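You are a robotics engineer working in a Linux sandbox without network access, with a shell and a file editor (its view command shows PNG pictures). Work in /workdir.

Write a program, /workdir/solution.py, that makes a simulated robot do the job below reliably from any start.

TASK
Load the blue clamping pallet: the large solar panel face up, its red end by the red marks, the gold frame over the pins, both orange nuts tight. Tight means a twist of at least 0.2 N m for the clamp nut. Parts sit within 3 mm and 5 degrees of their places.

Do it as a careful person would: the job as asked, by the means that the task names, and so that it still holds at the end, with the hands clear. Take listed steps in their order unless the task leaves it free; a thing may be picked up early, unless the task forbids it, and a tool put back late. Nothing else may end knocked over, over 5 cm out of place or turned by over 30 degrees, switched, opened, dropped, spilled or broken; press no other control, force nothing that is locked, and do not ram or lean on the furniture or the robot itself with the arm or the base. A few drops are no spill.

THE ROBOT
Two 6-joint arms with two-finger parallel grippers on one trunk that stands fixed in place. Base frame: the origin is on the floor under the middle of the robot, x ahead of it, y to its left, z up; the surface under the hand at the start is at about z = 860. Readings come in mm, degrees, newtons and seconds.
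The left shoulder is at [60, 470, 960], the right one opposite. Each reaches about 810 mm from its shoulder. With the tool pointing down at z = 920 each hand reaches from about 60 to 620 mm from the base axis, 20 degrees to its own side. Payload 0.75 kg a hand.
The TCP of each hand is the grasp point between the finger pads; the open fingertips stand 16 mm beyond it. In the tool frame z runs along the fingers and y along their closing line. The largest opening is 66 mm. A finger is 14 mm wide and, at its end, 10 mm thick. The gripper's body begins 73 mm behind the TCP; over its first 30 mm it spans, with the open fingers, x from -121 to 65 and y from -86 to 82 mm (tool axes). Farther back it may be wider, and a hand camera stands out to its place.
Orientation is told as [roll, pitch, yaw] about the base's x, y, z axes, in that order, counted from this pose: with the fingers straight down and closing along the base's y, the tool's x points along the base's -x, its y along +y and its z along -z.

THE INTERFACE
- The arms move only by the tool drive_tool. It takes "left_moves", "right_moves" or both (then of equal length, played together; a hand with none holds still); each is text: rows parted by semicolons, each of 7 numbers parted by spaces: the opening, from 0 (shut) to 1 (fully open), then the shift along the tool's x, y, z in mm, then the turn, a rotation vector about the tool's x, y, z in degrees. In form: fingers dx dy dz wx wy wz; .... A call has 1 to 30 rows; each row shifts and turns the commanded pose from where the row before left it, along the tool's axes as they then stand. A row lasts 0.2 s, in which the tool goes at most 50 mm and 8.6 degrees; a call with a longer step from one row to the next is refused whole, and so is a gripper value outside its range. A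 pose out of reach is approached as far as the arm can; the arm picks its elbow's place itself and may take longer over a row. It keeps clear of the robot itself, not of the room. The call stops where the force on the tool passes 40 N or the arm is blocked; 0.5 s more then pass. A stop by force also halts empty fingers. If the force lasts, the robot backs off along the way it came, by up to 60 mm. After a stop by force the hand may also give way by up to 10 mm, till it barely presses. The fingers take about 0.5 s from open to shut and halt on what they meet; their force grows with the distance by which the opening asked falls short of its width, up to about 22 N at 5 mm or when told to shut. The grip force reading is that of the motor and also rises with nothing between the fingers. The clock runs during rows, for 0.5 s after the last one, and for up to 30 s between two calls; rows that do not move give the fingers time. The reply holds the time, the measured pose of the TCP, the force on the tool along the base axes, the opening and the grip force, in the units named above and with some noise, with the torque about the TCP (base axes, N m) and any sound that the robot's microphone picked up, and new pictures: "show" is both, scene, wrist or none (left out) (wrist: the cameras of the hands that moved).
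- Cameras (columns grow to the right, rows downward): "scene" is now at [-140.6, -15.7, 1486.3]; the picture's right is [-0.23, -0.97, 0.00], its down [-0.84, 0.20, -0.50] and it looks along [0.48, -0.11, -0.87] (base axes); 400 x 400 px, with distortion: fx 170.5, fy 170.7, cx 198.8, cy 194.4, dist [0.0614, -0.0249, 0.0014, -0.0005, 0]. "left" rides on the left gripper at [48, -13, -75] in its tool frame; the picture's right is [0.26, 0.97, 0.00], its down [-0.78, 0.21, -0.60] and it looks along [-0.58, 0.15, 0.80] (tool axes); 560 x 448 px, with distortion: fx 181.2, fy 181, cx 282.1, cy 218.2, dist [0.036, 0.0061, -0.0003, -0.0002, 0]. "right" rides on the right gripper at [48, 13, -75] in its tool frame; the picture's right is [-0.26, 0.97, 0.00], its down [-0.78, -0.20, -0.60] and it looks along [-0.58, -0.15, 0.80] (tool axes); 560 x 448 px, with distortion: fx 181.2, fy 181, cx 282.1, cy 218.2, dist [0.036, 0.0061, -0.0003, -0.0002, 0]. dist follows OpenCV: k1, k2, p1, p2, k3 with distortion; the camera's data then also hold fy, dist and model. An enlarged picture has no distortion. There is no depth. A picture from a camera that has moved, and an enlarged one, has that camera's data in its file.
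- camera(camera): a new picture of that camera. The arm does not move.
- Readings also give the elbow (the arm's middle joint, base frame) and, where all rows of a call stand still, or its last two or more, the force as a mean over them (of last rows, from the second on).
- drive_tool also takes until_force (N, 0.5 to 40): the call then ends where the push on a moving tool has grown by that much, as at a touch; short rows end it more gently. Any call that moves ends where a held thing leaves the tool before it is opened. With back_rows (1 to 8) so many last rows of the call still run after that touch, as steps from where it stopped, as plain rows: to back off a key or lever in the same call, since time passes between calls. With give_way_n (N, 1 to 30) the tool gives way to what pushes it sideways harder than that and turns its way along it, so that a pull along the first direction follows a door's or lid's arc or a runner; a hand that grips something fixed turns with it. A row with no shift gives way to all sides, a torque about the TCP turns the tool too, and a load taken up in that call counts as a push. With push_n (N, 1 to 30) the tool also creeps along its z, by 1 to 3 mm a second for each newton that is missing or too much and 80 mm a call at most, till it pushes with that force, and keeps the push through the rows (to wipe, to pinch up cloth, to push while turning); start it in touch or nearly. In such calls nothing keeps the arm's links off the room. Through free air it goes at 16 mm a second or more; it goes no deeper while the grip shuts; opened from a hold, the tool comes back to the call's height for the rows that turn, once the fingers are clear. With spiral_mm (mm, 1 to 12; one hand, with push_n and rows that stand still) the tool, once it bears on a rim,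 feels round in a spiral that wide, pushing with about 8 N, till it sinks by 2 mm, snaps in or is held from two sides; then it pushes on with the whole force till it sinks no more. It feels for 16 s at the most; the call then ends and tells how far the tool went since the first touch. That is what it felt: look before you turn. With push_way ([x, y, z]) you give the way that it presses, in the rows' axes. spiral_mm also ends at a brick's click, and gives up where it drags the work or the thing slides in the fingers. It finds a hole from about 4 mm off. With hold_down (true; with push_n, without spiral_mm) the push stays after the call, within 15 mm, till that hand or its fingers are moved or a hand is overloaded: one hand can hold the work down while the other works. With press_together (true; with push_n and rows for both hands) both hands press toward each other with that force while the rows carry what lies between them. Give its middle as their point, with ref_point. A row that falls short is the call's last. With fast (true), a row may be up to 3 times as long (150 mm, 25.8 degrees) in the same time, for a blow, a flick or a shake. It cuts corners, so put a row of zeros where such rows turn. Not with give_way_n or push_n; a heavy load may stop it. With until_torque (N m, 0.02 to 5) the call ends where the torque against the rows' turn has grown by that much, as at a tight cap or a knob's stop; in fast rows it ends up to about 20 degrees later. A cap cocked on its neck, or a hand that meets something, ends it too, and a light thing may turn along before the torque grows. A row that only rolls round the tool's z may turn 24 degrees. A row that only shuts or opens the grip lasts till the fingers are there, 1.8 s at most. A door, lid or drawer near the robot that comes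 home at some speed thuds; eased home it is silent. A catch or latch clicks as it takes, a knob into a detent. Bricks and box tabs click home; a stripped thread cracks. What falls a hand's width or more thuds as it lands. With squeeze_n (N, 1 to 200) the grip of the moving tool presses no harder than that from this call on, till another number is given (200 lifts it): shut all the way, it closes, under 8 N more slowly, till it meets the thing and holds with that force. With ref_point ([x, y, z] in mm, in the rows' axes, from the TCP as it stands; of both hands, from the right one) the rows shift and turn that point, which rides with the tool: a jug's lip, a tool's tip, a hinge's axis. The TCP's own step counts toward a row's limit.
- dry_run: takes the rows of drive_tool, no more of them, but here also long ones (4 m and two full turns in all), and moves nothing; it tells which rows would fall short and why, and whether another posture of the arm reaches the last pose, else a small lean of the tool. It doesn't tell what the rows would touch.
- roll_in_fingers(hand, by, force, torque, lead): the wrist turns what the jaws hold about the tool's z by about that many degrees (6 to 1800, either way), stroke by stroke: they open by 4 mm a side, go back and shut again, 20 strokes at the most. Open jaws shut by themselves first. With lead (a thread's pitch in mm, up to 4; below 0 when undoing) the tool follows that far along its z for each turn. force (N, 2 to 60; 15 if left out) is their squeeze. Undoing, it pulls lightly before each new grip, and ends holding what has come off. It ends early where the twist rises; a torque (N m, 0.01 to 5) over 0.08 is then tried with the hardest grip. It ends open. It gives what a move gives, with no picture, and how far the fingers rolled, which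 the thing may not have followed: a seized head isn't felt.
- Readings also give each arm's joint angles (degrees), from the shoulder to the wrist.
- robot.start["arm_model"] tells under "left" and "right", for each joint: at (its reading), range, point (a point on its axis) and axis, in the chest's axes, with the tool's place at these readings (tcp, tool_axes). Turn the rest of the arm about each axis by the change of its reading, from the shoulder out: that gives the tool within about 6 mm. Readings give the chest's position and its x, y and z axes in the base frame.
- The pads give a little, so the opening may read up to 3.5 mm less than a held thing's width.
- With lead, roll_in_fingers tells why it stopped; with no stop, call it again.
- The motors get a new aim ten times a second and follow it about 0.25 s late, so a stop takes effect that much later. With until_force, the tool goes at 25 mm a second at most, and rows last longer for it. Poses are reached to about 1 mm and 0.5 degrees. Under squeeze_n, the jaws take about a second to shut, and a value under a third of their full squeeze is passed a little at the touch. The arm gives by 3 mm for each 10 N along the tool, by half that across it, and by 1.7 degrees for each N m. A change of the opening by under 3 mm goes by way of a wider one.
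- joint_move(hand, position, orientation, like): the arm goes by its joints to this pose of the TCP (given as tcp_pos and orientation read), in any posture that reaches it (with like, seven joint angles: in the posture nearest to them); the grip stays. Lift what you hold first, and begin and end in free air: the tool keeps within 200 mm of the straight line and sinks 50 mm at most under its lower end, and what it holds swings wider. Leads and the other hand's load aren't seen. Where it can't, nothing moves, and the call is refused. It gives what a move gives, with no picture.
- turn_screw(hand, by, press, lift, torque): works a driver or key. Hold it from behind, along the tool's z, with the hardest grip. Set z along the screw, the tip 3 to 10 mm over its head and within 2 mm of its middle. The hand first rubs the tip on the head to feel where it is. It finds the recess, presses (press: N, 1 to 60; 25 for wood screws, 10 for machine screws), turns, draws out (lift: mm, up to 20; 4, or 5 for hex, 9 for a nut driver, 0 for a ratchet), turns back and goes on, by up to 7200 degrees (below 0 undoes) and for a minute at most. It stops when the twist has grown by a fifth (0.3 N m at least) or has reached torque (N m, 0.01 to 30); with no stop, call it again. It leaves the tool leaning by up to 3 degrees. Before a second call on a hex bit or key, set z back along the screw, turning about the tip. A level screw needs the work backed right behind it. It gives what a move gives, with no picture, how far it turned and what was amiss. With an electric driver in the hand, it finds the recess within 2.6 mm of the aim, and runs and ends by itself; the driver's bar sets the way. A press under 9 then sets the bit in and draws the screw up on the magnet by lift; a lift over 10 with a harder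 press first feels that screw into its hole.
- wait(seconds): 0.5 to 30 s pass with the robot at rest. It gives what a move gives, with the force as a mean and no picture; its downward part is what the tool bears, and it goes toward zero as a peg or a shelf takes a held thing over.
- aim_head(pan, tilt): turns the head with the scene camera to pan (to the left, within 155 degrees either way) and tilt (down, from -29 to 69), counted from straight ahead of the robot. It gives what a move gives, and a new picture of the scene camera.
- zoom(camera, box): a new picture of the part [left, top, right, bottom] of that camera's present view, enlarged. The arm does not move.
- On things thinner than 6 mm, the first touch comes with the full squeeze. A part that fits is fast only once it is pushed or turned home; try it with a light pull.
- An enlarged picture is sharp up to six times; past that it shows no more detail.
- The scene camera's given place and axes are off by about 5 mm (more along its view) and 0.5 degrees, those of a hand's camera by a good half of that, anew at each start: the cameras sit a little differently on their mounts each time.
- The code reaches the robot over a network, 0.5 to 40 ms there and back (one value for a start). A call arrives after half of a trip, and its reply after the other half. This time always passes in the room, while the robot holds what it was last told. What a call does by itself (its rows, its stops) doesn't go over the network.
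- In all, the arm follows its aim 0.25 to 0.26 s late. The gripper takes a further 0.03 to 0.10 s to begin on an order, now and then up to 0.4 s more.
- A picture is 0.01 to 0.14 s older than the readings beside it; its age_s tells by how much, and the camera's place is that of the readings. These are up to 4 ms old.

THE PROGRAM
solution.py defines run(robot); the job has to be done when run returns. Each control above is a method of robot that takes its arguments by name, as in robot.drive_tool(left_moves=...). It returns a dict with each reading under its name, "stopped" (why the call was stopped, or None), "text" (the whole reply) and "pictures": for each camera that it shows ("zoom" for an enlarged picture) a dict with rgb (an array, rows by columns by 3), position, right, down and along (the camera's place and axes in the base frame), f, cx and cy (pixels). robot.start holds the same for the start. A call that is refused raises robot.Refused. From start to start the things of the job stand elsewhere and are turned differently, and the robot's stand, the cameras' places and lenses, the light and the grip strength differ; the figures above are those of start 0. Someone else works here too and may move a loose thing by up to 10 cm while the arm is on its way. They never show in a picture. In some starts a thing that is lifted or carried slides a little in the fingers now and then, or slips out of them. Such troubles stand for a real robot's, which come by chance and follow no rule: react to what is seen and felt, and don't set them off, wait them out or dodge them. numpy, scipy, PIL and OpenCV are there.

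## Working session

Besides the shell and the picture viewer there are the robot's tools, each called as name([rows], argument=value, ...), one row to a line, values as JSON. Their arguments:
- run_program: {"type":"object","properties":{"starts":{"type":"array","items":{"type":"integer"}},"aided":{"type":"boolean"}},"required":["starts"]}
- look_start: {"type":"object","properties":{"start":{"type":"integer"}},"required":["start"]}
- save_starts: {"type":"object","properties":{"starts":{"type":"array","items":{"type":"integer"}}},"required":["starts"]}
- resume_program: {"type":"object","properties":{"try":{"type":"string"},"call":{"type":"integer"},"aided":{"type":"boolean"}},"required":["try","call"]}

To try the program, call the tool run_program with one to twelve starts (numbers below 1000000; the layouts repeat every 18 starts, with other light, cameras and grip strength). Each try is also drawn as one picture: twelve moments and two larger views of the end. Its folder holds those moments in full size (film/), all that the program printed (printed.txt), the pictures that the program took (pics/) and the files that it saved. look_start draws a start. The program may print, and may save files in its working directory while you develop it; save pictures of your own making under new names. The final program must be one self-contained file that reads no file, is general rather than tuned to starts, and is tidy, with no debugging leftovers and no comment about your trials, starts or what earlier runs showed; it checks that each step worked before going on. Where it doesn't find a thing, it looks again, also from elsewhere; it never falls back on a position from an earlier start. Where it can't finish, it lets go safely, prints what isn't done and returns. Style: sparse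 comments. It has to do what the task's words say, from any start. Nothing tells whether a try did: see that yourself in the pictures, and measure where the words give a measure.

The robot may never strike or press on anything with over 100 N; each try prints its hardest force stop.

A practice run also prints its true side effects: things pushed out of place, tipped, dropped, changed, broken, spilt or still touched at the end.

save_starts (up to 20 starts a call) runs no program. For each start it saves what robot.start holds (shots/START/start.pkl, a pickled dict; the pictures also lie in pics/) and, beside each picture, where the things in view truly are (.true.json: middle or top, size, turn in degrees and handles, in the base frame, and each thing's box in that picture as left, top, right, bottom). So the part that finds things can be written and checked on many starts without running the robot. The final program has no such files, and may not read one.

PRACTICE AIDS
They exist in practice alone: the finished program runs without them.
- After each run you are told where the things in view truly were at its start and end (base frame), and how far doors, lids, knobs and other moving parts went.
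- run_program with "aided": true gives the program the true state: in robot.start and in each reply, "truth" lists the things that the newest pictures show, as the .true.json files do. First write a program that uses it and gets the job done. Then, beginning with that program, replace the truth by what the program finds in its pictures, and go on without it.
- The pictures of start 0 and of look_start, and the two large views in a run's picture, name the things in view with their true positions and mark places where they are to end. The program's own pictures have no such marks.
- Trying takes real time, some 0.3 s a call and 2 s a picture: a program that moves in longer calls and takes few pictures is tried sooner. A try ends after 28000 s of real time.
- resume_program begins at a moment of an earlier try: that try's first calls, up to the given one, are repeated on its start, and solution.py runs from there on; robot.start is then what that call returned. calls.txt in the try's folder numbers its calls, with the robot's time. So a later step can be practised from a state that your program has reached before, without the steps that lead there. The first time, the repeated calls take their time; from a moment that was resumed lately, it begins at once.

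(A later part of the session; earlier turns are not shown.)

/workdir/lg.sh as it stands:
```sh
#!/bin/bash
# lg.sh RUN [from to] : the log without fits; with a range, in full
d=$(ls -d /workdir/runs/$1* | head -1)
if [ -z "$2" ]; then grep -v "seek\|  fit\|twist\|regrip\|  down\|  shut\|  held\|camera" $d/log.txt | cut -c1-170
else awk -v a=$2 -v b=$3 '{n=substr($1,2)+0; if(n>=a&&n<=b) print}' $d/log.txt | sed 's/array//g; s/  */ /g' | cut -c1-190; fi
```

run_program(starts=[63,66,68,70,76,90,91,92,93,95,97,100], aided=true)

```text
start 63: the program ran to its end; ended at 844 s after 774 calls; force stops 0; side effects: none; picture: runs/045_start63/film.png
truly, at the start (base frame, mm): clamping pallet middle [474.0, 65.0, 878.0], turned 15.0 degrees; large solar panel middle [428.0, -95.0, 871.0], turned -149.0 degrees; clamp frame middle [478.0, 246.0, 864.0], turned 16.0 degrees; clamp nut middle [399.0, 375.0, 867.0], turned -143.0 degrees; clamp nut middle [494.0, 444.0, 867.0], turned 171.0 degrees; belt switch middle [675.0, 305.0, 924.0], turned to 50.0 degrees (shut 0.0, open 100.0); rubber stamp middle [655.0, -212.0, 890.0], turned -2.0 degrees; stopper switch middle [675.0, 250.0, 924.0], turned to 0.0 degrees (shut 0.0, open 90.0); ribbed parts board middle [492.0, -122.0, 867.0], turned -71.0 degrees; clamp switch middle [675.0, 195.0, 924.0], turned to 0.0 degrees (shut 0.0, open 90.0); reset button middle [675.0, 140.0, 917.0], slid to -0.0 (shut 0.0, open 4.0); ink pad middle [653.0, -150.0, 865.0], turned -90.0 degrees; main switch middle [675.0, 85.0, 923.0], turned to 90.0 degrees (shut 0.0, open 90.0)
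truly, at the end (base frame, mm): clamping pallet middle [470.0, 63.0, 878.0], turned 11.0 degrees; large solar panel middle [471.0, 63.0, 879.0], turned 11.0 degrees; clamp frame middle [470.0, 63.0, 885.0], turned 11.0 degrees; clamp nut middle [530.0, 74.0, 896.0], turned 172.0 degrees; clamp nut middle [410.0, 52.0, 896.0], turned -46.0 degrees; belt switch middle [675.0, 305.0, 924.0], turned to 50.0 degrees (shut 0.0, open 100.0); ribbed parts board middle [491.0, -118.0, 867.0], turned -72.0 degrees; stopper switch middle [675.0, 250.0, 924.0], turned to 0.0 degrees (shut 0.0, open 90.0)
truly, parts that move: belt switch turns from 0 (shut) to 100 (open) degrees: 50 at the start, 50 to 50 on the way, 50 at the end; stopper switch turns from 0 (shut) to 90 (open) degrees: 0 at the start, 0 to 0 on the way, 0 at the end; clamp switch turns from 0 (shut) to 90 (open) degrees: 0 at the start, 0 to 0 on the way, 0 at the end; reset button slides from 0 (shut) to 4 (open) mm: -0 at the start, -0 to -0 on the way, -0 at the end; main switch turns from 0 (shut) to 90 (open) degrees: 90 at the start, 90 to 90 on the way, 90 at the end; emergency stop button slides from 0 (shut) to 8 (open) mm: 0 at the start, 0 to 0 on the way, 0 at the end; test button slides from 0 (shut) to 4 (open) mm: -0 at the start, -0 to -0 on the way, -0 at the end; supplies cupboard door turns from 0 (shut) to 110 (open) degrees: 0 at the start, 0 to 0 on the way, 0 at the end
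2 troubles: #61 panel is not where it was | #635 right arm does not follow || The pallet is loaded and both nuts are tight.

start 66: the program ran to its end; ended at 710 s after 647 calls; force stops 0; side effects: none; picture: runs/045_start66/film.png
truly, at the start (base frame, mm): clamping pallet middle [407.0, 50.0, 878.0], turned -176.0 degrees; large solar panel middle [281.0, -129.0, 864.0], turned -149.0 degrees; clamp frame middle [417.0, 184.0, 864.0], turned 149.0 degrees; clamp nut middle [294.0, 137.0, 867.0], turned -153.0 degrees; clamp nut middle [305.0, 218.0, 867.0], turned 65.0 degrees; ribbed parts board middle [362.0, -121.0, 867.0], turned -84.0 degrees; clamp switch middle [575.0, 195.0, 924.0], turned to 0.0 degrees (shut 0.0, open 90.0); emergency stop button middle [575.0, 20.0, 939.0], slid to 0.0 (shut 0.0, open 8.0); reset button middle [575.0, 140.0, 917.0], slid to -0.0 (shut 0.0, open 4.0); stopper switch middle [575.0, 250.0, 924.0], turned to 0.0 degrees (shut 0.0, open 90.0); main switch middle [575.0, 85.0, 923.0], turned to 90.0 degrees (shut 0.0, open 90.0); wiping sponge middle [550.0, -72.0, 871.0]; belt switch middle [575.0, 305.0, 924.0], turned to 50.0 degrees (shut 0.0, open 100.0); ink pad middle [553.0, -150.0, 865.0], turned -90.0 degrees; rubber stamp middle [555.0, -212.0, 890.0], turned -2.0 degrees
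truly, at the end (base frame, mm): clamping pallet middle [412.0, 54.0, 878.0], turned -177.0 degrees; large solar panel middle [412.0, 54.0, 879.0], turned -177.0 degrees; clamp frame middle [412.0, 54.0, 885.0], turned -177.0 degrees; clamp nut middle [351.0, 51.0, 896.0], turned -9.0 degrees; clamp nut middle [473.0, 57.0, 896.0], turned 169.0 degrees; belt switch middle [575.0, 305.0, 924.0], turned to 50.0 degrees (shut 0.0, open 100.0); stopper switch middle [575.0, 250.0, 924.0], turned to 0.0 degrees (shut 0.0, open 90.0); ribbed parts board middle [362.0, -121.0, 867.0], turned -84.0 degrees; rubber stamp middle [555.0, -212.0, 890.0], turned -2.0 degrees; clamp switch middle [575.0, 195.0, 924.0], turned to 0.0 degrees (shut 0.0, open 90.0); ink pad middle [553.0, -150.0, 865.0], turned -90.0 degrees; reset button middle [575.0, 140.0, 917.0], slid to -0.0 (shut 0.0, open 4.0)
truly, parts that move: clamp switch turns from 0 (shut) to 90 (open) degrees: 0 at the start, 0 to 0 on the way, 0 at the end; emergency stop button slides from 0 (shut) to 8 (open) mm: 0 at the start, 0 to 0 on the way, 0 at the end; reset button slides from 0 (shut) to 4 (open) mm: -0 at the start, -0 to -0 on the way, -0 at the end; stopper switch turns from 0 (shut) to 90 (open) degrees: 0 at the start, 0 to 0 on the way, 0 at the end; main switch turns from 0 (shut) to 90 (open) degrees: 90 at the start, 90 to 90 on the way, 90 at the end; belt switch turns from 0 (shut) to 100 (open) degrees: 50 at the start, 50 to 50 on the way, 50 at the end; test button slides from 0 (shut) to 4 (open) mm: -0 at the start, -0 to -0 on the way, -0 at the end; supplies cupboard door turns from 0 (shut) to 110 (open) degrees: 0 at the start, 0 to 0 on the way, 0 at the end
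0 troubles:  || The pallet is loaded and both nuts are tight.

start 68: the program ran to its end; ended at 987 s after 950 calls; force stops 0; side effects: none; picture: runs/045_start68/film.png
truly, at the start (base frame, mm): clamping pallet middle [389.0, 36.0, 878.0], turned 106.0 degrees; large solar panel middle [399.0, -192.0, 864.0], turned -99.0 degrees; clamp frame middle [356.0, 230.0, 864.0], turned -130.0 degrees; clamp nut middle [454.0, 384.0, 867.0], turned 73.0 degrees; clamp nut middle [466.0, 239.0, 867.0], turned -75.0 degrees; ribbed parts board middle [325.0, -190.0, 867.0], turned -83.0 degrees; emergency stop button middle [575.0, -30.0, 939.0], slid to 0.0 (shut 0.0, open 8.0); wiping sponge middle [550.0, -122.0, 871.0]; main switch middle [575.0, 35.0, 923.0], turned to 90.0 degrees (shut 0.0, open 90.0); ink pad middle [553.0, -200.0, 865.0], turned -90.0 degrees; belt switch middle [575.0, 255.0, 924.0], turned to 50.0 degrees (shut 0.0, open 100.0); rubber stamp middle [555.0, -262.0, 890.0], turned -2.0 degrees; clamp switch middle [575.0, 145.0, 924.0], turned to 0.0 degrees (shut 0.0, open 90.0); stopper switch middle [575.0, 200.0, 924.0], turned to 0.0 degrees (shut 0.0, open 90.0)
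truly, at the end (base frame, mm): clamping pallet middle [373.0, 39.0, 878.0], turned 105.0 degrees; large solar panel middle [373.0, 39.0, 879.0], turned 105.0 degrees; clamp frame middle [373.0, 40.0, 885.0], turned 106.0 degrees; clamp nut middle [389.0, -20.0, 896.0], turned -64.0 degrees; clamp nut middle [357.0, 98.0, 896.0], turned 108.0 degrees; ribbed parts board middle [329.0, -190.0, 867.0], turned -83.0 degrees; belt switch middle [575.0, 255.0, 924.0], turned to 50.0 degrees (shut 0.0, open 100.0); rubber stamp middle [555.0, -262.0, 890.0], turned -2.0 degrees; stopper switch middle [575.0, 200.0, 924.0], turned to 0.0 degrees (shut 0.0, open 90.0); ink pad middle [553.0, -200.0, 865.0], turned -90.0 degrees; clamp switch middle [575.0, 145.0, 924.0], turned to 0.0 degrees (shut 0.0, open 90.0)
truly, parts that move: emergency stop button slides from 0 (shut) to 8 (open) mm: 0 at the start, 0 to 0 on the way, 0 at the end; main switch turns from 0 (shut) to 90 (open) degrees: 90 at the start, 90 to 90 on the way, 90 at the end; belt switch turns from 0 (shut) to 100 (open) degrees: 50 at the start, 50 to 50 on the way, 50 at the end; clamp switch turns from 0 (shut) to 90 (open) degrees: 0 at the start, 0 to 0 on the way, 0 at the end; stopper switch turns from 0 (shut) to 90 (open) degrees: 0 at the start, 0 to 0 on the way, 0 at the end; test button slides from 0 (shut) to 4 (open) mm: -0 at the start, -0 to -0 on the way, -0 at the end; reset button slides from 0 (shut) to 4 (open) mm: -0 at the start, -0 to -0 on the way, -0 at the end; dross drawer slides from 0 (shut) to 42 (open) mm: 0 at the start, 0 to 0 on the way, 0 at the end
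5 troubles: #42 right arm was stopped: stopped in row 30 (right hand): t | #210 frame does not go into its place | #258 left arm was stopped: stopped in row 5 (left hand): the | #297 left arm was stopped: stopped in row 22 (left hand): th || The pallet is loaded and both nuts are tight.

start 70: the program ran to its end; ended at 806 s after 654 calls; force stops 0; side effects: none; picture: runs/045_start70/film.png
truly, at the start (base frame, mm): clamping pallet middle [376.0, 121.0, 878.0], turned -148.0 degrees; large solar panel middle [400.0, -38.0, 869.0], turned -92.0 degrees; clamp frame middle [351.0, 278.0, 864.0], turned 160.0 degrees; clamp nut middle [372.0, 414.0, 867.0], turned 83.0 degrees; clamp nut middle [475.0, 316.0, 867.0], turned -120.0 degrees; rubber stamp middle [555.0, -212.0, 890.0], turned -2.0 degrees; belt switch middle [575.0, 305.0, 924.0], turned to 50.0 degrees (shut 0.0, open 100.0); stopper switch middle [575.0, 250.0, 924.0], turned to 0.0 degrees (shut 0.0, open 90.0); clamp switch middle [575.0, 195.0, 924.0], turned to 0.0 degrees (shut 0.0, open 90.0); ink pad middle [553.0, -150.0, 865.0], turned -90.0 degrees; ribbed parts board middle [363.0, -96.0, 867.0], turned -59.0 degrees; main switch middle [575.0, 85.0, 923.0], turned to 90.0 degrees (shut 0.0, open 90.0); pass bin middle [680.0, -165.0, 877.0], turned -90.0 degrees
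truly, at the end (base frame, mm): clamping pallet middle [275.0, 88.0, 878.0], turned -91.0 degrees; large solar panel middle [275.0, 88.0, 879.0], turned -91.0 degrees; clamp frame middle [275.0, 88.0, 885.0], turned -91.0 degrees; clamp nut middle [277.0, 149.0, 896.0], turned -38.0 degrees; clamp nut middle [274.0, 27.0, 896.0], turned -57.0 degrees; belt switch middle [575.0, 305.0, 924.0], turned to 50.0 degrees (shut 0.0, open 100.0); stopper switch middle [575.0, 250.0, 924.0], turned to 0.0 degrees (shut 0.0, open 90.0); rubber stamp middle [555.0, -212.0, 890.0], turned -2.0 degrees; clamp switch middle [575.0, 195.0, 924.0], turned to 0.0 degrees (shut 0.0, open 90.0); ribbed parts board middle [363.0, -96.0, 867.0], turned -59.0 degrees; ink pad middle [553.0, -150.0, 865.0], turned -90.0 degrees
truly, parts that move: belt switch turns from 0 (shut) to 100 (open) degrees: 50 at the start, 50 to 50 on the way, 50 at the end; stopper switch turns from 0 (shut) to 90 (open) degrees: 0 at the start, 0 to 0 on the way, 0 at the end; clamp switch turns from 0 (shut) to 90 (open) degrees: 0 at the start, 0 to 0 on the way, 0 at the end; main switch turns from 0 (shut) to 90 (open) degrees: 90 at the start, 90 to 90 on the way, 90 at the end; reset button slides from 0 (shut) to 4 (open) mm: -0 at the start, -0 to -0 on the way, -0 at the end; emergency stop button slides from 0 (shut) to 8 (open) mm: 0 at the start, 0 to 0 on the way, 0 at the end; test button slides from 0 (shut) to 4 (open) mm: -0 at the start, -0 to -0 on the way, -0 at the end; supplies cupboard door turns from 0 (shut) to 110 (open) degrees: 0 at the start, 0 to 0 on the way, 0 at the end
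12 troubles: #463 nut is not where it was | #480 nut is not where it was | #497 nut is not where it was | #514 nut is not where it was || Not done: nut, nut. Last trouble: the nut is not where it was.

start 76: the program ran to its end; ended at 939 s after 878 calls; force stops 0; side effects: none; picture: runs/045_start76/film.png
truly, at the start (base frame, mm): clamping pallet middle [552.0, -3.0, 878.0], turned -124.0 degrees; large solar panel middle [457.0, -212.0, 871.0], turned -21.0 degrees; clamp frame middle [565.0, 171.0, 864.0], turned 179.0 degrees; clamp nut middle [489.0, 254.0, 867.0], turned 125.0 degrees; clamp nut middle [423.0, 270.0, 867.0], turned -144.0 degrees; ribbed parts board middle [504.0, -215.0, 867.0], turned -88.0 degrees; belt switch middle [725.0, 205.0, 924.0], turned to 50.0 degrees (shut 0.0, open 100.0); stopper switch middle [725.0, 150.0, 924.0], turned to 0.0 degrees (shut 0.0, open 90.0); clamp switch middle [725.0, 95.0, 924.0], turned to 0.0 degrees (shut 0.0, open 90.0); reset button middle [725.0, 40.0, 917.0], slid to -0.0 (shut 0.0, open 4.0)
truly, at the end (base frame, mm): clamping pallet middle [552.0, -7.0, 878.0], turned -124.0 degrees; large solar panel middle [551.0, -7.0, 879.0], turned -124.0 degrees; clamp frame middle [551.0, -7.0, 885.0], turned -124.0 degrees; clamp nut middle [517.0, -58.0, 896.0], turned -103.0 degrees; clamp nut middle [586.0, 43.0, 896.0], turned -111.0 degrees; ribbed parts board middle [503.0, -216.0, 867.0], turned -88.0 degrees
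truly, parts that move: belt switch turns from 0 (shut) to 100 (open) degrees: 50 at the start, 50 to 50 on the way, 50 at the end; stopper switch turns from 0 (shut) to 90 (open) degrees: 0 at the start, 0 to 0 on the way, 0 at the end; clamp switch turns from 0 (shut) to 90 (open) degrees: 0 at the start, 0 to 0 on the way, 0 at the end; reset button slides from 0 (shut) to 4 (open) mm: -0 at the start, -0 to -0 on the way, -0 at the end; emergency stop button slides from 0 (shut) to 8 (open) mm: 0 at the start, 0 to 0 on the way, 0 at the end; main switch turns from 0 (shut) to 90 (open) degrees: 90 at the start, 90 to 90 on the way, 90 at the end; supplies cupboard door turns from 0 (shut) to 110 (open) degrees: 0 at the start, 0 to 0 on the way, 0 at the end; test button slides from 0 (shut) to 4 (open) mm: -0 at the start, -0 to -0 on the way, -0 at the end
2 troubles: #153 frame is not where it was | #715 nut is not where it was || The pallet is loaded and both nuts are tight.

start 90: the program ran to its end; ended at 288 s after 238 calls; force stops 0; side effects: none; picture: runs/045_start90/film.png
truly, at the start (base frame, mm): clamping pallet middle [358.0, -75.0, 878.0], turned 7.0 degrees; large solar panel middle [311.0, -206.0, 875.0], turned -82.0 degrees; clamp frame middle [420.0, 52.0, 864.0], turned -8.0 degrees; clamp nut middle [450.0, 145.0, 867.0], turned 6.0 degrees; clamp nut middle [434.0, 196.0, 867.0], turned -55.0 degrees; ribbed parts board middle [338.0, -259.0, 867.0], turned -92.0 degrees; emergency stop button middle [575.0, -130.0, 939.0], slid to 0.0 (shut 0.0, open 8.0); main switch middle [575.0, -65.0, 923.0], turned to 90.0 degrees (shut 0.0, open 90.0); reset button middle [575.0, -10.0, 917.0], slid to -0.0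 (shut 0.0, open 4.0); stopper switch middle [575.0, 100.0, 924.0], turned to 0.0 degrees (shut 0.0, open 90.0); clamp switch middle [575.0, 45.0, 924.0], turned to 0.0 degrees (shut 0.0, open 90.0); belt switch middle [575.0, 155.0, 924.0], turned to 50.0 degrees (shut 0.0, open 100.0); wiping sponge middle [550.0, -222.0, 871.0]; ink pad middle [553.0, -300.0, 865.0], turned -90.0 degrees; rubber stamp middle [555.0, -362.0, 890.0], turned -2.0 degrees
truly, at the end (base frame, mm): clamping pallet middle [358.0, -75.0, 878.0], turned 7.0 degrees; large solar panel middle [368.0, -124.0, 872.0], turned 8.0 degrees; clamp frame middle [420.0, 52.0, 864.0], turned -8.0 degrees; clamp nut middle [450.0, 145.0, 867.0], turned 6.0 degrees; clamp nut middle [434.0, 196.0, 867.0], turned -55.0 degrees; ribbed parts board middle [340.0, -259.0, 867.0], turned -93.0 degrees; rubber stamp middle [555.0, -362.0, 890.0], turned -2.0 degrees; ink pad middle [553.0, -300.0, 865.0], turned -90.0 degrees; wiping sponge middle [550.0, -222.0, 871.0]; belt switch middle [575.0, 155.0, 924.0], turned to 50.0 degrees (shut 0.0, open 100.0); emergency stop button middle [575.0, -130.0, 939.0], slid to 0.0 (shut 0.0, open 8.0); pass bin middle [680.0, -315.0, 877.0], turned -90.0 degrees
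truly, parts that move: emergency stop button slides from 0 (shut) to 8 (open) mm: 0 at the start, 0 to 0 on the way, 0 at the end; main switch turns from 0 (shut) to 90 (open) degrees: 90 at the start, 90 to 90 on the way, 90 at the end; reset button slides from 0 (shut) to 4 (open) mm: -0 at the start, -0 to -0 on the way, -0 at the end; stopper switch turns from 0 (shut) to 90 (open) degrees: 0 at the start, 0 to 0 on the way, 0 at the end; clamp switch turns from 0 (shut) to 90 (open) degrees: 0 at the start, 0 to 0 on the way, 0 at the end; belt switch turns from 0 (shut) to 100 (open) degrees: 50 at the start, 50 to 50 on the way, 50 at the end
12 troubles: #42 right arm was stopped: stopped in row 5 (right hand): th | #84 right arm was stopped: stopped in row 17 (right hand): t | #99 panel cannot be brought to the pallet | #114 panel cannot be brought to the pallet || Not done: panel, frame, nut, nut. Last trouble: the panel cannot be brought to the pallet.

start 91: the program ran to its end; ended at 942 s after 898 calls; force stops 0; side effects: none; picture: runs/045_start91/film.png
truly, at the start (base frame, mm): clamping pallet middle [426.0, 39.0, 878.0], turned -78.0 degrees; large solar panel middle [403.0, -198.0, 872.0], turned 76.0 degrees; clamp frame middle [551.0, 50.0, 864.0], turned 79.0 degrees; clamp nut middle [447.0, 208.0, 867.0], turned -37.0 degrees; clamp nut middle [573.0, 273.0, 867.0], turned -64.0 degrees; ribbed parts board middle [453.0, -185.0, 867.0], turned -116.0 degrees; clamp switch middle [675.0, 145.0, 924.0], turned to 0.0 degrees (shut 0.0, open 90.0); stopper switch middle [675.0, 200.0, 924.0], turned to 0.0 degrees (shut 0.0, open 90.0); reset button middle [675.0, 90.0, 917.0], slid to -0.0 (shut 0.0, open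 4.0); belt switch middle [675.0, 255.0, 924.0], turned to 50.0 degrees (shut 0.0, open 100.0); main switch middle [675.0, 35.0, 923.0], turned to 90.0 degrees (shut 0.0, open 90.0); emergency stop button middle [675.0, -30.0, 939.0], slid to 0.0 (shut 0.0, open 8.0); wiping sponge middle [650.0, -122.0, 871.0]; ink pad middle [653.0, -200.0, 865.0], turned -90.0 degrees
truly, at the end (base frame, mm): clamping pallet middle [422.0, 33.0, 878.0], turned -82.0 degrees; large solar panel middle [422.0, 33.0, 879.0], turned -82.0 degrees; clamp frame middle [422.0, 33.0, 885.0], turned -81.0 degrees; clamp nut middle [431.0, -27.0, 896.0], turned 29.0 degrees; clamp nut middle [413.0, 94.0, 896.0], turned -44.0 degrees; ribbed parts board middle [453.0, -185.0, 867.0], turned -116.0 degrees; rubber stamp middle [655.0, -262.0, 890.0], turned -2.0 degrees; belt switch middle [675.0, 255.0, 924.0], turned to 50.0 degrees (shut 0.0, open 100.0)
truly, parts that move: clamp switch turns from 0 (shut) to 90 (open) degrees: 0 at the start, 0 to 0 on the way, 0 at the end; stopper switch turns from 0 (shut) to 90 (open) degrees: 0 at the start, 0 to 0 on the way, 0 at the end; reset button slides from 0 (shut) to 4 (open) mm: -0 at the start, -0 to -0 on the way, -0 at the end; belt switch turns from 0 (shut) to 100 (open) degrees: 50 at the start, 50 to 50 on the way, 50 at the end; main switch turns from 0 (shut) to 90 (open) degrees: 90 at the start, 90 to 90 on the way, 90 at the end; emergency stop button slides from 0 (shut) to 8 (open) mm: 0 at the start, 0 to 0 on the way, 0 at the end; test button slides from 0 (shut) to 4 (open) mm: -0 at the start, -0 to -0 on the way, -0 at the end; supplies cupboard door turns from 0 (shut) to 110 (open) degrees: 0 at the start,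 0 to 0 on the way, 0 at the end
2 troubles: #402 nut is not where it was | #502 nut is not on its stud || The pallet is loaded and both nuts are tight.

start 92: the program ran to its end; ended at 798 s after 760 calls; force stops 0; side effects: none; picture: runs/045_start92/film.png
truly, at the start (base frame, mm): clamping pallet middle [501.0, 54.0, 878.0], turned 81.0 degrees; large solar panel middle [494.0, -188.0, 864.0], turned 20.0 degrees; clamp frame middle [350.0, 107.0, 864.0], turned 71.0 degrees; clamp nut middle [343.0, 241.0, 867.0], turned 117.0 degrees; clamp nut middle [410.0, 249.0, 867.0], turned -102.0 degrees; ribbed parts board middle [407.0, -216.0, 867.0], turned -83.0 degrees; emergency stop button middle [625.0, -30.0, 939.0], slid to 0.0 (shut 0.0, open 8.0); main switch middle [625.0, 35.0, 923.0], turned to 90.0 degrees (shut 0.0, open 90.0); wiping sponge middle [600.0, -122.0, 871.0]; reset button middle [625.0, 90.0, 917.0], slid to -0.0 (shut 0.0, open 4.0); clamp switch middle [625.0, 145.0, 924.0], turned to 0.0 degrees (shut 0.0, open 90.0); ink pad middle [603.0, -200.0, 865.0], turned -90.0 degrees; belt switch middle [625.0, 255.0, 924.0], turned to 50.0 degrees (shut 0.0, open 100.0); stopper switch middle [625.0, 200.0, 924.0], turned to 0.0 degrees (shut 0.0, open 90.0); rubber stamp middle [605.0, -262.0, 890.0], turned -2.0 degrees
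truly, at the end (base frame, mm): clamping pallet middle [506.0, 62.0, 878.0], turned 79.0 degrees; large solar panel middle [506.0, 61.0, 879.0], turned 79.0 degrees; clamp frame middle [505.0, 61.0, 885.0], turned 79.0 degrees; clamp nut middle [494.0, 2.0, 896.0], turned 142.0 degrees; clamp nut middle [517.0, 122.0, 896.0], turned -73.0 degrees; ribbed parts board middle [407.0, -216.0, 867.0], turned -83.0 degrees; rubber stamp middle [605.0, -262.0, 890.0], turned -2.0 degrees; belt switch middle [625.0, 255.0, 924.0], turned to 50.0 degrees (shut 0.0, open 100.0); stopper switch middle [625.0, 200.0, 924.0], turned to 0.0 degrees (shut 0.0, open 90.0); ink pad middle [603.0, -200.0, 865.0], turned -90.0 degrees
truly, parts that move: emergency stop button slides from 0 (shut) to 8 (open) mm: 0 at the start, 0 to 0 on the way, 0 at the end; main switch turns from 0 (shut) to 90 (open) degrees: 90 at the start, 90 to 90 on the way, 90 at the end; reset button slides from 0 (shut) to 4 (open) mm: -0 at the start, -0 to -0 on the way, -0 at the end; clamp switch turns from 0 (shut) to 90 (open) degrees: 0 at the start, 0 to 0 on the way, 0 at the end; belt switch turns from 0 (shut) to 100 (open) degrees: 50 at the start, 50 to 50 on the way, 50 at the end; stopper switch turns from 0 (shut) to 90 (open) degrees: 0 at the start, 0 to 0 on the way, 0 at the end; test button slides from 0 (shut) to 4 (open) mm: -0 at the start, -0 to -0 on the way, -0 at the end; supplies cupboard door turns from 0 (shut) to 110 (open) degrees: 0 at the start, 0 to 0 on the way, 0 at the end
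0 troubles:  || The pallet is loaded and both nuts are tight.

start 93: the program ran to its end; ended at 761 s after 705 calls; force stops 0; side effects: none; picture: runs/045_start93/film.png
truly, at the start (base frame, mm): clamping pallet middle [373.0, -68.0, 878.0], turned 17.0 degrees; large solar panel middle [308.0, -323.0, 875.0], turned 61.0 degrees; clamp frame middle [411.0, 69.0, 864.0], turned -11.0 degrees; clamp nut middle [395.0, 197.0, 867.0], turned 176.0 degrees; clamp nut middle [461.0, 155.0, 867.0], turned -3.0 degrees; ribbed parts board middle [331.0, -283.0, 867.0], turned -92.0 degrees; stopper switch middle [575.0, 100.0, 924.0], turned to 0.0 degrees (shut 0.0, open 90.0); belt switch middle [575.0, 155.0, 924.0], turned to 50.0 degrees (shut 0.0, open 100.0); clamp switch middle [575.0, 45.0, 924.0], turned to 0.0 degrees (shut 0.0, open 90.0); emergency stop button middle [575.0, -130.0, 939.0], slid to 0.0 (shut 0.0, open 8.0); main switch middle [575.0, -65.0, 923.0], turned to 90.0 degrees (shut 0.0, open 90.0); reset button middle [575.0, -10.0, 917.0], slid to -0.0 (shut 0.0, open 4.0); wiping sponge middle [550.0, -222.0, 871.0]; ink pad middle [553.0, -300.0, 865.0], turned -90.0 degrees; rubber stamp middle [555.0, -362.0, 890.0], turned -2.0 degrees
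truly, at the end (base frame, mm): clamping pallet middle [375.0, -67.0, 878.0], turned 17.0 degrees; large solar panel middle [375.0, -68.0, 879.0], turned 18.0 degrees; clamp frame middle [375.0, -68.0, 885.0], turned 18.0 degrees; clamp nut middle [317.0, -86.0, 896.0], turned 175.0 degrees; clamp nut middle [433.0, -49.0, 896.0], turned 173.0 degrees; ribbed parts board middle [325.0, -282.0, 867.0], turned -93.0 degrees; rubber stamp middle [555.0, -362.0, 890.0], turned -2.0 degrees; ink pad middle [553.0, -300.0, 865.0], turned -90.0 degrees; wiping sponge middle [550.0, -222.0, 871.0]; belt switch middle [575.0, 155.0, 924.0], turned to 50.0 degrees (shut 0.0, open 100.0); emergency stop button middle [575.0, -130.0, 939.0], slid to 0.0 (shut 0.0, open 8.0); pass bin middle [680.0, -315.0, 877.0], turned -90.0 degrees
truly, parts that move: stopper switch turns from 0 (shut) to 90 (open) degrees: 0 at the start, 0 to 0 on the way, 0 at the end; belt switch turns from 0 (shut) to 100 (open) degrees: 50 at the start, 50 to 50 on the way, 50 at the end; clamp switch turns from 0 (shut) to 90 (open) degrees: 0 at the start, 0 to 0 on the way, 0 at the end; emergency stop button slides from 0 (shut) to 8 (open) mm: 0 at the start, 0 to 0 on the way, 0 at the end; main switch turns from 0 (shut) to 90 (open) degrees: 90 at the start, 90 to 90 on the way, 90 at the end; reset button slides from 0 (shut) to 4 (open) mm: -0 at the start, -0 to -0 on the way, -0 at the end; supplies cupboard door turns from 0 (shut) to 110 (open) degrees: 0 at the start, 0 to 0 on the way, 0 at the end; test button slides from 0 (shut) to 4 (open) mm: -0 at the start, -0 to -0 on the way, -0 at the end
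0 troubles:  || The pallet is loaded and both nuts are tight.

start 95: the program ran to its end; ended at 702 s after 683 calls; force stops 0; side effects: none; picture: runs/045_start95/film.png
truly, at the start (base frame, mm): clamping pallet middle [332.0, 39.0, 878.0], turned -114.0 degrees; large solar panel middle [338.0, -197.0, 869.0], turned 114.0 degrees; clamp frame middle [425.0, 211.0, 864.0], turned 174.0 degrees; clamp nut middle [287.0, 230.0, 867.0], turned 169.0 degrees; clamp nut middle [333.0, 290.0, 867.0], turned 87.0 degrees; ribbed parts board middle [393.0, -202.0, 867.0], turned -78.0 degrees; belt switch middle [575.0, 255.0, 924.0], turned to 50.0 degrees (shut 0.0, open 100.0); stopper switch middle [575.0, 200.0, 924.0], turned to 0.0 degrees (shut 0.0, open 90.0); emergency stop button middle [575.0, -30.0, 939.0], slid to 0.0 (shut 0.0, open 8.0); clamp switch middle [575.0, 145.0, 924.0], turned to 0.0 degrees (shut 0.0, open 90.0); main switch middle [575.0, 35.0, 923.0], turned to 90.0 degrees (shut 0.0, open 90.0); wiping sponge middle [550.0, -122.0, 871.0]; reset button middle [575.0, 90.0, 917.0], slid to -0.0 (shut 0.0, open 4.0); ink pad middle [553.0, -200.0, 865.0], turned -90.0 degrees; rubber stamp middle [555.0, -262.0, 890.0], turned -2.0 degrees
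truly, at the end (base frame, mm): clamping pallet middle [336.0, 41.0, 878.0], turned -117.0 degrees; large solar panel middle [336.0, 41.0, 879.0], turned -117.0 degrees; clamp frame middle [336.0, 41.0, 885.0], turned -116.0 degrees; clamp nut middle [364.0, 95.0, 896.0], turned 174.0 degrees; clamp nut middle [309.0, -13.0, 896.0], turned -129.0 degrees; ribbed parts board middle [387.0, -204.0, 867.0], turned -75.0 degrees; rubber stamp middle [555.0, -262.0, 890.0], turned -2.0 degrees; belt switch middle [575.0, 255.0, 924.0], turned to 50.0 degrees (shut 0.0, open 100.0); stopper switch middle [575.0, 200.0, 924.0], turned to 0.0 degrees (shut 0.0, open 90.0); ink pad middle [553.0, -200.0, 865.0], turned -90.0 degrees; clamp switch middle [575.0, 145.0, 924.0], turned to 0.0 degrees (shut 0.0, open 90.0)
truly, parts that move: belt switch turns from 0 (shut) to 100 (open) degrees: 50 at the start, 50 to 50 on the way, 50 at the end; stopper switch turns from 0 (shut) to 90 (open) degrees: 0 at the start, 0 to 0 on the way, 0 at the end; emergency stop button slides from 0 (shut) to 8 (open) mm: 0 at the start, 0 to 0 on the way, 0 at the end; clamp switch turns from 0 (shut) to 90 (open) degrees: 0 at the start, 0 to 0 on the way, 0 at the end; main switch turns from 0 (shut) to 90 (open) degrees: 90 at the start, 90 to 90 on the way, 90 at the end; reset button slides from 0 (shut) to 4 (open) mm: -0 at the start, -0 to -0 on the way, -0 at the end; test button slides from 0 (shut) to 4 (open) mm: -0 at the start, -0 to -0 on the way, -0 at the end
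1 troubles: #140 nut is not where it was || The pallet is loaded and both nuts are tight.

start 97: the program ran to its end; ended at 715 s after 670 calls; force stops 0; side effects: none; picture: runs/045_start97/film.png
truly, at the start (base frame, mm): clamping pallet middle [323.0, -24.0, 878.0], turned -77.0 degrees; large solar panel middle [471.0, -213.0, 861.0], turned -93.0 degrees; clamp frame middle [399.0, 165.0, 864.0], turned -12.0 degrees; clamp nut middle [346.0, 281.0, 867.0], turned 21.0 degrees; clamp nut middle [409.0, 273.0, 867.0], turned 26.0 degrees; ribbed parts board middle [360.0, -210.0, 867.0], turned -90.0 degrees; emergency stop button middle [575.0, -80.0, 939.0], slid to 0.0 (shut 0.0, open 8.0); main switch middle [575.0, -15.0, 923.0], turned to 90.0 degrees (shut 0.0, open 90.0); reset button middle [575.0, 40.0, 917.0], slid to -0.0 (shut 0.0, open 4.0); wiping sponge middle [550.0, -172.0, 871.0]; clamp switch middle [575.0, 95.0, 924.0], turned to 0.0 degrees (shut 0.0, open 90.0); belt switch middle [575.0, 205.0, 924.0], turned to 50.0 degrees (shut 0.0, open 100.0); stopper switch middle [575.0, 150.0, 924.0], turned to 0.0 degrees (shut 0.0, open 90.0); ink pad middle [553.0, -250.0, 865.0], turned -90.0 degrees; rubber stamp middle [555.0, -312.0, 890.0], turned -2.0 degrees
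truly, at the end (base frame, mm): clamping pallet middle [339.0, -26.0, 878.0], turned -83.0 degrees; large solar panel middle [339.0, -25.0, 879.0], turned -83.0 degrees; clamp frame middle [339.0, -26.0, 885.0], turned -83.0 degrees; clamp nut middle [346.0, -86.0, 896.0], turned 113.0 degrees; clamp nut middle [332.0, 35.0, 896.0], turned 55.0 degrees; ribbed parts board middle [360.0, -210.0, 867.0], turned -90.0 degrees; rubber stamp middle [555.0, -312.0, 890.0], turned -2.0 degrees; ink pad middle [553.0, -250.0, 865.0], turned -90.0 degrees; belt switch middle [575.0, 205.0, 924.0], turned to 50.0 degrees (shut 0.0, open 100.0); wiping sponge middle [550.0, -172.0, 871.0]; stopper switch middle [575.0, 150.0, 924.0], turned to 0.0 degrees (shut 0.0, open 90.0)
truly, parts that move: emergency stop button slides from 0 (shut) to 8 (open) mm: 0 at the start, 0 to 0 on the way, 0 at the end; main switch turns from 0 (shut) to 90 (open) degrees: 90 at the start, 90 to 90 on the way, 90 at the end; reset button slides from 0 (shut) to 4 (open) mm: -0 at the start, -0 to -0 on the way, -0 at the end; clamp switch turns from 0 (shut) to 90 (open) degrees: 0 at the start, 0 to 0 on the way, 0 at the end; belt switch turns from 0 (shut) to 100 (open) degrees: 50 at the start, 50 to 50 on the way, 50 at the end; stopper switch turns from 0 (shut) to 90 (open) degrees: 0 at the start, 0 to 0 on the way, 0 at the end; test button slides from 0 (shut) to 4 (open) mm: -0 at the start, -0 to -0 on the way, -0 at the end
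0 troubles:  || The pallet is loaded and both nuts are tight.

start 100: the program ran to its end; ended at 777 s after 720 calls; force stops 0; side effects: none; picture: runs/045_start100/film.png
truly, at the start (base frame, mm): clamping pallet middle [418.0, 18.0, 878.0], turned -40.0 degrees; large solar panel middle [527.0, -206.0, 861.0], turned 85.0 degrees; clamp frame middle [449.0, 203.0, 864.0], turned 1.0 degrees; clamp nut middle [400.0, 368.0, 867.0], turned -64.0 degrees; clamp nut middle [335.0, 314.0, 867.0], turned 50.0 degrees; ribbed parts board middle [410.0, -160.0, 867.0], turned -90.0 degrees; belt switch middle [625.0, 255.0, 924.0], turned to 50.0 degrees (shut 0.0, open 100.0); emergency stop button middle [625.0, -30.0, 939.0], slid to 0.0 (shut 0.0, open 8.0); stopper switch middle [625.0, 200.0, 924.0], turned to 0.0 degrees (shut 0.0, open 90.0); wiping sponge middle [600.0, -122.0, 871.0]; clamp switch middle [625.0, 145.0, 924.0], turned to 0.0 degrees (shut 0.0, open 90.0); main switch middle [625.0, 35.0, 923.0], turned to 90.0 degrees (shut 0.0, open 90.0); reset button middle [625.0, 90.0, 917.0], slid to -0.0 (shut 0.0, open 4.0); ink pad middle [603.0, -200.0, 865.0], turned -90.0 degrees; rubber stamp middle [605.0, -262.0, 890.0], turned -2.0 degrees
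truly, at the end (base frame, mm): clamping pallet middle [426.0, 55.0, 878.0], turned -42.0 degrees; large solar panel middle [427.0, 55.0, 879.0], turned -42.0 degrees; clamp frame middle [427.0, 55.0, 885.0], turned -42.0 degrees; clamp nut middle [381.0, 96.0, 896.0], turned -128.0 degrees; clamp nut middle [472.0, 14.0, 896.0], turned 72.0 degrees; ribbed parts board middle [410.0, -160.0, 867.0], turned -90.0 degrees; belt switch middle [625.0, 255.0, 924.0], turned to 50.0 degrees (shut 0.0, open 100.0); rubber stamp middle [605.0, -262.0, 890.0], turned -2.0 degrees; stopper switch middle [625.0, 200.0, 924.0], turned to 0.0 degrees (shut 0.0, open 90.0)
truly, parts that move: belt switch turns from 0 (shut) to 100 (open) degrees: 50 at the start, 50 to 50 on the way, 50 at the end; emergency stop button slides from 0 (shut) to 8 (open) mm: 0 at the start, 0 to 0 on the way, 0 at the end; stopper switch turns from 0 (shut) to 90 (open) degrees: 0 at the start, 0 to 0 on the way, 0 at the end; clamp switch turns from 0 (shut) to 90 (open) degrees: 0 at the start, 0 to 0 on the way, 0 at the end; main switch turns from 0 (shut) to 90 (open) degrees: 90 at the start, 90 to 90 on the way, 90 at the end; reset button slides from 0 (shut) to 4 (open) mm: -0 at the start, -0 to -0 on the way, -0 at the end; test button slides from 0 (shut) to 4 (open) mm: -0 at the start, -0 to -0 on the way, -0 at the end
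0 troubles:  || The pallet is loaded and both nuts are tight.
```

```bash
cd /workdir && ./lg.sh 045_start70 450 482; ./lg.sh 045_start90 | head -30; ./lg.sh 045_start90 85 100;  ./lg.sh 045_start63 615 640
```

```text
#451 shut 57.6 [ 3.5 -3.9 2.1] [-0.81 0.87 -0.33 0.24 0.23 0.02]
#457 seek pallet [(0.64, ([283.65, 87.33, -1.67, -91.36]))]
#457 fit pallet 88 453 0.9 [284.06 88.25 0. -91.71 -0.3 -0.12] [0.24 0.06 0.15 0.2 0.16 0.06]
#460 seek pallet [(0.72, ([274.93, 93.17, -0. , -91.72]))]
#460 fit pallet 89 555 0.88 [275.4 92.87 -1.4 -92.63 -0.43 -0.31] [0.14 0.08 0.21 0.21 0.18 0.07]
#461 fit pallet 90 556 0.88 [275.66 90.63 -0.57 -92.83 -0.36 -0.12] [0.11 0.06 0.15 0.15 0.14 0.05]
#461 USE right [ 0.01 0.04 -0.51 1.24 0.04 0. ] [0.31 0.45 0.8 0.16 0.41 0.56] [275.3 90.62 -0.3 -92.79 -0.3 -0.11]
#463 seek nut [(0.51, ([268.16, 17.24, 28.82, -92.79]))]
#463 fit nut 91 38 0.26 [271.89 33.84 24.83 -92.79 -0.3 -0.1 ] [0.73 0.24 0.48 0.2 0.2 0.2 ]
#463 TROUBLE the nut is not where it was
#471 seek pallet [(0.45, ([269., 90., 0., -90.])), (0.0, ([267., 44., 0., 90.])), (0.0, ([ 231., 576., 0., -150.]))]
#471 fit pallet 91 751 0.83 [269.71 88.88 -0.44 -91.47 -0.01 0.09] [0.31 0.59 0.87 0.36 0.43 0.28]
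#471 seek board [(0.92, ([355., -94., 0., -60.])), (0.45, ([ 251., -286., 0., -20.])), (0.34, ([327., -44., 0., -60.]))]
#471 fit board 91 463 0.86 [354.83 -94.46 1.5 -59.5 -1.32 -0.33] [0.49 0.51 0.91 0.26 0.26 0.19]
#473 seek pallet [(0.52, ([280.71, 87.88, -0.44, -91.47]))]
#473 fit pallet 92 564 0.99 [282.82 85.75 -2.37 -91.95 0.03 0.43] [0.17 0.17 0.27 0.3 0.22 0.1 ]
#474 fit pallet 93 515 0.99 [285.62 87.18 0.05 -91.7 -0.62 0.8 ] [0.17 0.13 0.23 0.2 0.18 0.07]
#474 USE left [ 0.06 -0.02 -0.28 0.41 -2.08 3.5 ] [0.32 0.24 0.34 0.13 0.19 0.45] [285.44 87.36 -0.08 -91.7 -0.56 0.72]
#477 seek pallet [(0.72, ([274.44, 94.36, -0.08, -91.7 ]))]
#477 fit pallet 94 495 0.86 [274.39 94.18 0.09 -92.51 -0.29 -0.39] [0.15 0.1 0.23 0.21 0.18 0.08]
#478 fit pallet 95 581 0.9 [274.35 90.47 0.79 -92.72 -0.24 -0.15] [0.1 0.06 0.14 0.15 0.13 0.05]
#478 USE right [ 0.01 0.06 -0.48 1.28 0.14 -0.03] [0.32 0.45 0.79 0.15 0.4 0.56] [274.12 90.24 0.39 -92.71 -0.2 -0.09]
#480 seek nut [(0.57, ([269.11, 18.86, 29.53, -92.71]))]
#480 fit nut 96 28 0.19 [270.7 28.37 30.35 -92.71 -0.2 -0.09] [0.54 0.13 0.43 0.2 0.2 0.2 ]
#480 TROUBLE the nut is not where it was
#10 front 239.0
#10   FLIP frame
#16 USE right [ 0.   -0.48  0.58 -0.43  1.09 -1.57] [0.31 0.42 0.62 0.18 0.33 0.45] [354.35 -76.22  -0.12   6.65  -0.3    0.12]
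#20 TAKE panel right 105 [ -8.     0.    -5.62 -13.     0.     0.  ]
#42 stopped right stopped in row 5 (right hand): the held thing left the tool; the commanded pose is now the measured one [ 305.18 -198.2   935.02] [0.6 1.4 0.7]
#42 TROUBLE the right arm was stopped: stopped in row 5 (right hand): the held thing left the tool; the commanded pose is now the measured one
#50   FLIP frame
#53 USE right [ 0.   -0.49  0.58 -0.44  1.08 -1.55] [0.31 0.42 0.62 0.16 0.3  0.45] [353.99 -77.27  -0.03   6.46  -0.     0.02]
#57 TAKE panel right 16 [-27.     0.    -0.65  -6.93 -19.98   1.22]
#83   stands 10.12
#84 stopped right stopped in row 17 (right hand): the held thing left the tool; the commanded pose is now the measured one [320.69 -81.16 937.25] [-1.8 -3.6 -1.6]
#84 TROUBLE the right arm was stopped: stopped in row 17 (right hand): the held thing left the tool; the commanded pose is now the measured one
#95 USE right [ 0.   -0.49  0.58 -0.44  1.08 -1.55] [0.31 0.42 0.62 0.16 0.3  0.45] [354.86 -75.96   0.62   6.66  -0.05  -0.14]
#99 PLAN panel [inf inf inf]
#99 TROUBLE the panel cannot be brought to the pallet
#110 USE right [ 0.   -0.49  0.58 -0.44  1.08 -1.55] [0.31 0.42 0.62 0.17 0.3  0.45] [354.4  -76.38  -0.29   6.67   0.    -0.04]
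#114 PLAN panel [inf inf inf]
#114 TROUBLE the panel cannot be brought to the pallet
#122   FLIP frame
#125 USE right [ 0.   -0.49  0.58 -0.44  1.08 -1.55] [0.32 0.42 0.62 0.17 0.3  0.45] [354.55 -76.42  -0.26   6.59   0.05  -0.04]
#129 PLAN panel [inf inf inf]
#129 TROUBLE the panel cannot be brought to the pallet
#137   FLIP frame
#140 USE right [ 0.   -0.49  0.58 -0.44  1.08 -1.55] [0.32 0.43 0.62 0.17 0.3  0.45] [354.38 -76.8    0.62   6.62   0.02  -0.08]
#144 PLAN panel [inf inf inf]
#144 TROUBLE the panel cannot be brought to the pallet
#152   FLIP frame
#155 USE right [ 0.   -0.49  0.58 -0.44  1.08 -1.55] [0.32 0.43 0.62 0.17 0.3  0.45] [355.18 -76.59   0.74   6.57  -0.05  -0.08]
#159 PLAN panel [inf inf inf]
#159 TROUBLE the panel cannot be brought to the pallet
#92 seek pallet [(0.55, ([365., -72., 0., 10.])), (0.17, ([ 285., -86., 0., -170.])), (0.06, ([363., -12., 0., -5.]))]
#92 fit pallet 20 602 0.75 [363.87 -73.56 -0.21 7.42 0. 0.1 ] [0.67 0.23 0.87 0.33 0.18 0.14]
#92 seek frame [(0.85, ([421., 54., 0., -10.])), (0.18, ([311., 66., 0., 175.])), (0.18, ([373., 14., 0., 90.]))]
#92 fit frame 20 418 1.0 [424.76 53.11 0.08 -7.64 -0.34 0.11] [0.81 0.22 0.92 0.42 0.22 0.17]
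#92 seek panel [(0.33, ([ 381., -126., 0., 0.])), (0.09, ([ 355., -120., 0., -70.])), (0.07, ([ 407., -118., 0., -130.]))]
#92 fit panel 20 153 0.89 [ 380.36 -123.83 3.69 7.4 3.4 -23.02] [8.14 7.59 8.3 2.58 2.17 2.07]
#92 seek nut [(0.91, ([451. , 144. , 0. , 177.5])), (0.9, ([435. , 194. , 0. , 177.5])), (0.0, ([ 401. , -100. , 0. , 177.5]))]
#92 fit nut 20 288 1.0 [ 455.08 145.17 -0.01 -178.81 0.03 0.02] [0.95 0.29 1. 0.49 0.49 2.4 ]
#92 seek nut [(0.9, ([435. , 194. , 0. , 177.5])), (0.0, ([ 401. , -100. , 0. , 177.5])), (0.0, ([373. , 58. , 0. , 177.5]))]
#92 fit nut 20 288 1.0 [ 438.66 196.04 -0.03 -174.23 0.02 -0. ] [0.95 0.32 1. 0.49 0.49 2.28]
#92 seek board [(0.91, ([ 345., -258., 0., 90.])), (0.41, ([ 345., -208., 0., 90.])), (0.39, ([ 343., -308., 0., 90.]))]
#92 fit board 20 238 0.87 [ 345.23 -258.65 0.67 87.12 -1.25 -0.07] [0.61 0.77 0.98 0.35 0.44 0.41]
#94 seek pallet [(0.55, ([356.87, -74.56, -0.21, 7.42]))]
#94 fit pallet 21 326 0.65 [355.01 -75.19 -0.06 6.73 0.01 -0.08] [0.23 0.24 0.49 0.33 0.25 0.12]
#95 fit pallet 22 321 0.64 [354.86 -75.96 0.62 6.66 -0.05 -0.14] [0.15 0.16 0.33 0.24 0.18 0.08]
#95 USE right [ 0. -0.49 0.58 -0.44 1.08 -1.55] [0.31 0.42 0.62 0.16 0.3 0.45] [354.86 -75.96 0.62 6.66 -0.05 -0.14]
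#97 seek panel [(0.59, ([ 366.36, -123.83, 3.69, 3.4 ]))]
#97 seek panel [(0.57, ([ 368.36, -121.83, 0. , 3.4 ])), (0.65, ([ 364.36, -127.83, 10. , 3.4 ])), (0.6, ([ 362.36, -131.83, 20. , 3.4 ])), (0.49, ([ 360.36, -135.83, 30. , 3.4 ]))]
#97 fit panel 23 330 0.84 [ 364.43 -125.21 10.76 7.2 3.04 -24.47] [0.15 0.05 0.34 0.64 0.3 0.1 ]
#98 fit panel 24 330 0.85 [ 364.12 -122.97 11.37 7.41 3.01 -24.53] [0.14 0.05 0.32 0.62 0.29 0.1 ]
#99 seek board [(0.85, ([ 334.23, -257.65, 0. , 87.12]))]
#99 fit board 25 190 0.76 [ 333.6 -258.24 0.83 86.75 -0.89 -0.74] [0.15 0.18 0.43 0.48 0.32 0.16]
#99 PLAN panel [inf inf inf]
#99 TROUBLE the panel cannot be brought to the pallet
#621 seek pallet [(0.67, ([433.24, 107.3 , -0.91, -62.93]))]
#621 fit pallet 117 464 0.86 [433.18 106.72 -0.09 -63.79 -0.08 0.02] [0.17 0.05 0.15 0.2 0.13 0.06]
#624 seek pallet [(0.41, ([430.16, 105.71, -0.06, -67.79]))]
#624 fit pallet 118 524 0.94 [431.8 107.66 -0.56 -64.32 0.26 -0.48] [0.25 0.36 0.31 0.18 0.25 0.21]
#625 fit pallet 119 506 0.9 [432.87 107.49 2.68 -64.52 0.08 -0.68] [0.19 0.28 0.25 0.14 0.2 0.17]
#625 USE right [ 0. 0.1 0.12 1.08 0.72 -0.31] [0.32 0.46 0.86 0.14 0.44 0.56] [432.84 106.86 1.23 -64.54 0.13 -0.51]
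#627 seek nut [(0.79, ([455.3 , 41.17, 29.93, -64.54]))]
#627 fit nut 120 134 0.93 [455.79 55.34 25.54 -64.54 0.18 -0.48] [0.3 0.16 0.19 0.19 0.19 0.2 ]
#631 seek nut [(0.64, ([455.79, 53.34, 25.54, -64.54]))]
#631 fit nut 121 104 0.72 [456.5 55.41 25.76 -64.54 0.24 -0.45] [0.31 0.19 0.14 0.19 0.18 0.2 ]
#635 TROUBLE the right arm does not follow
```

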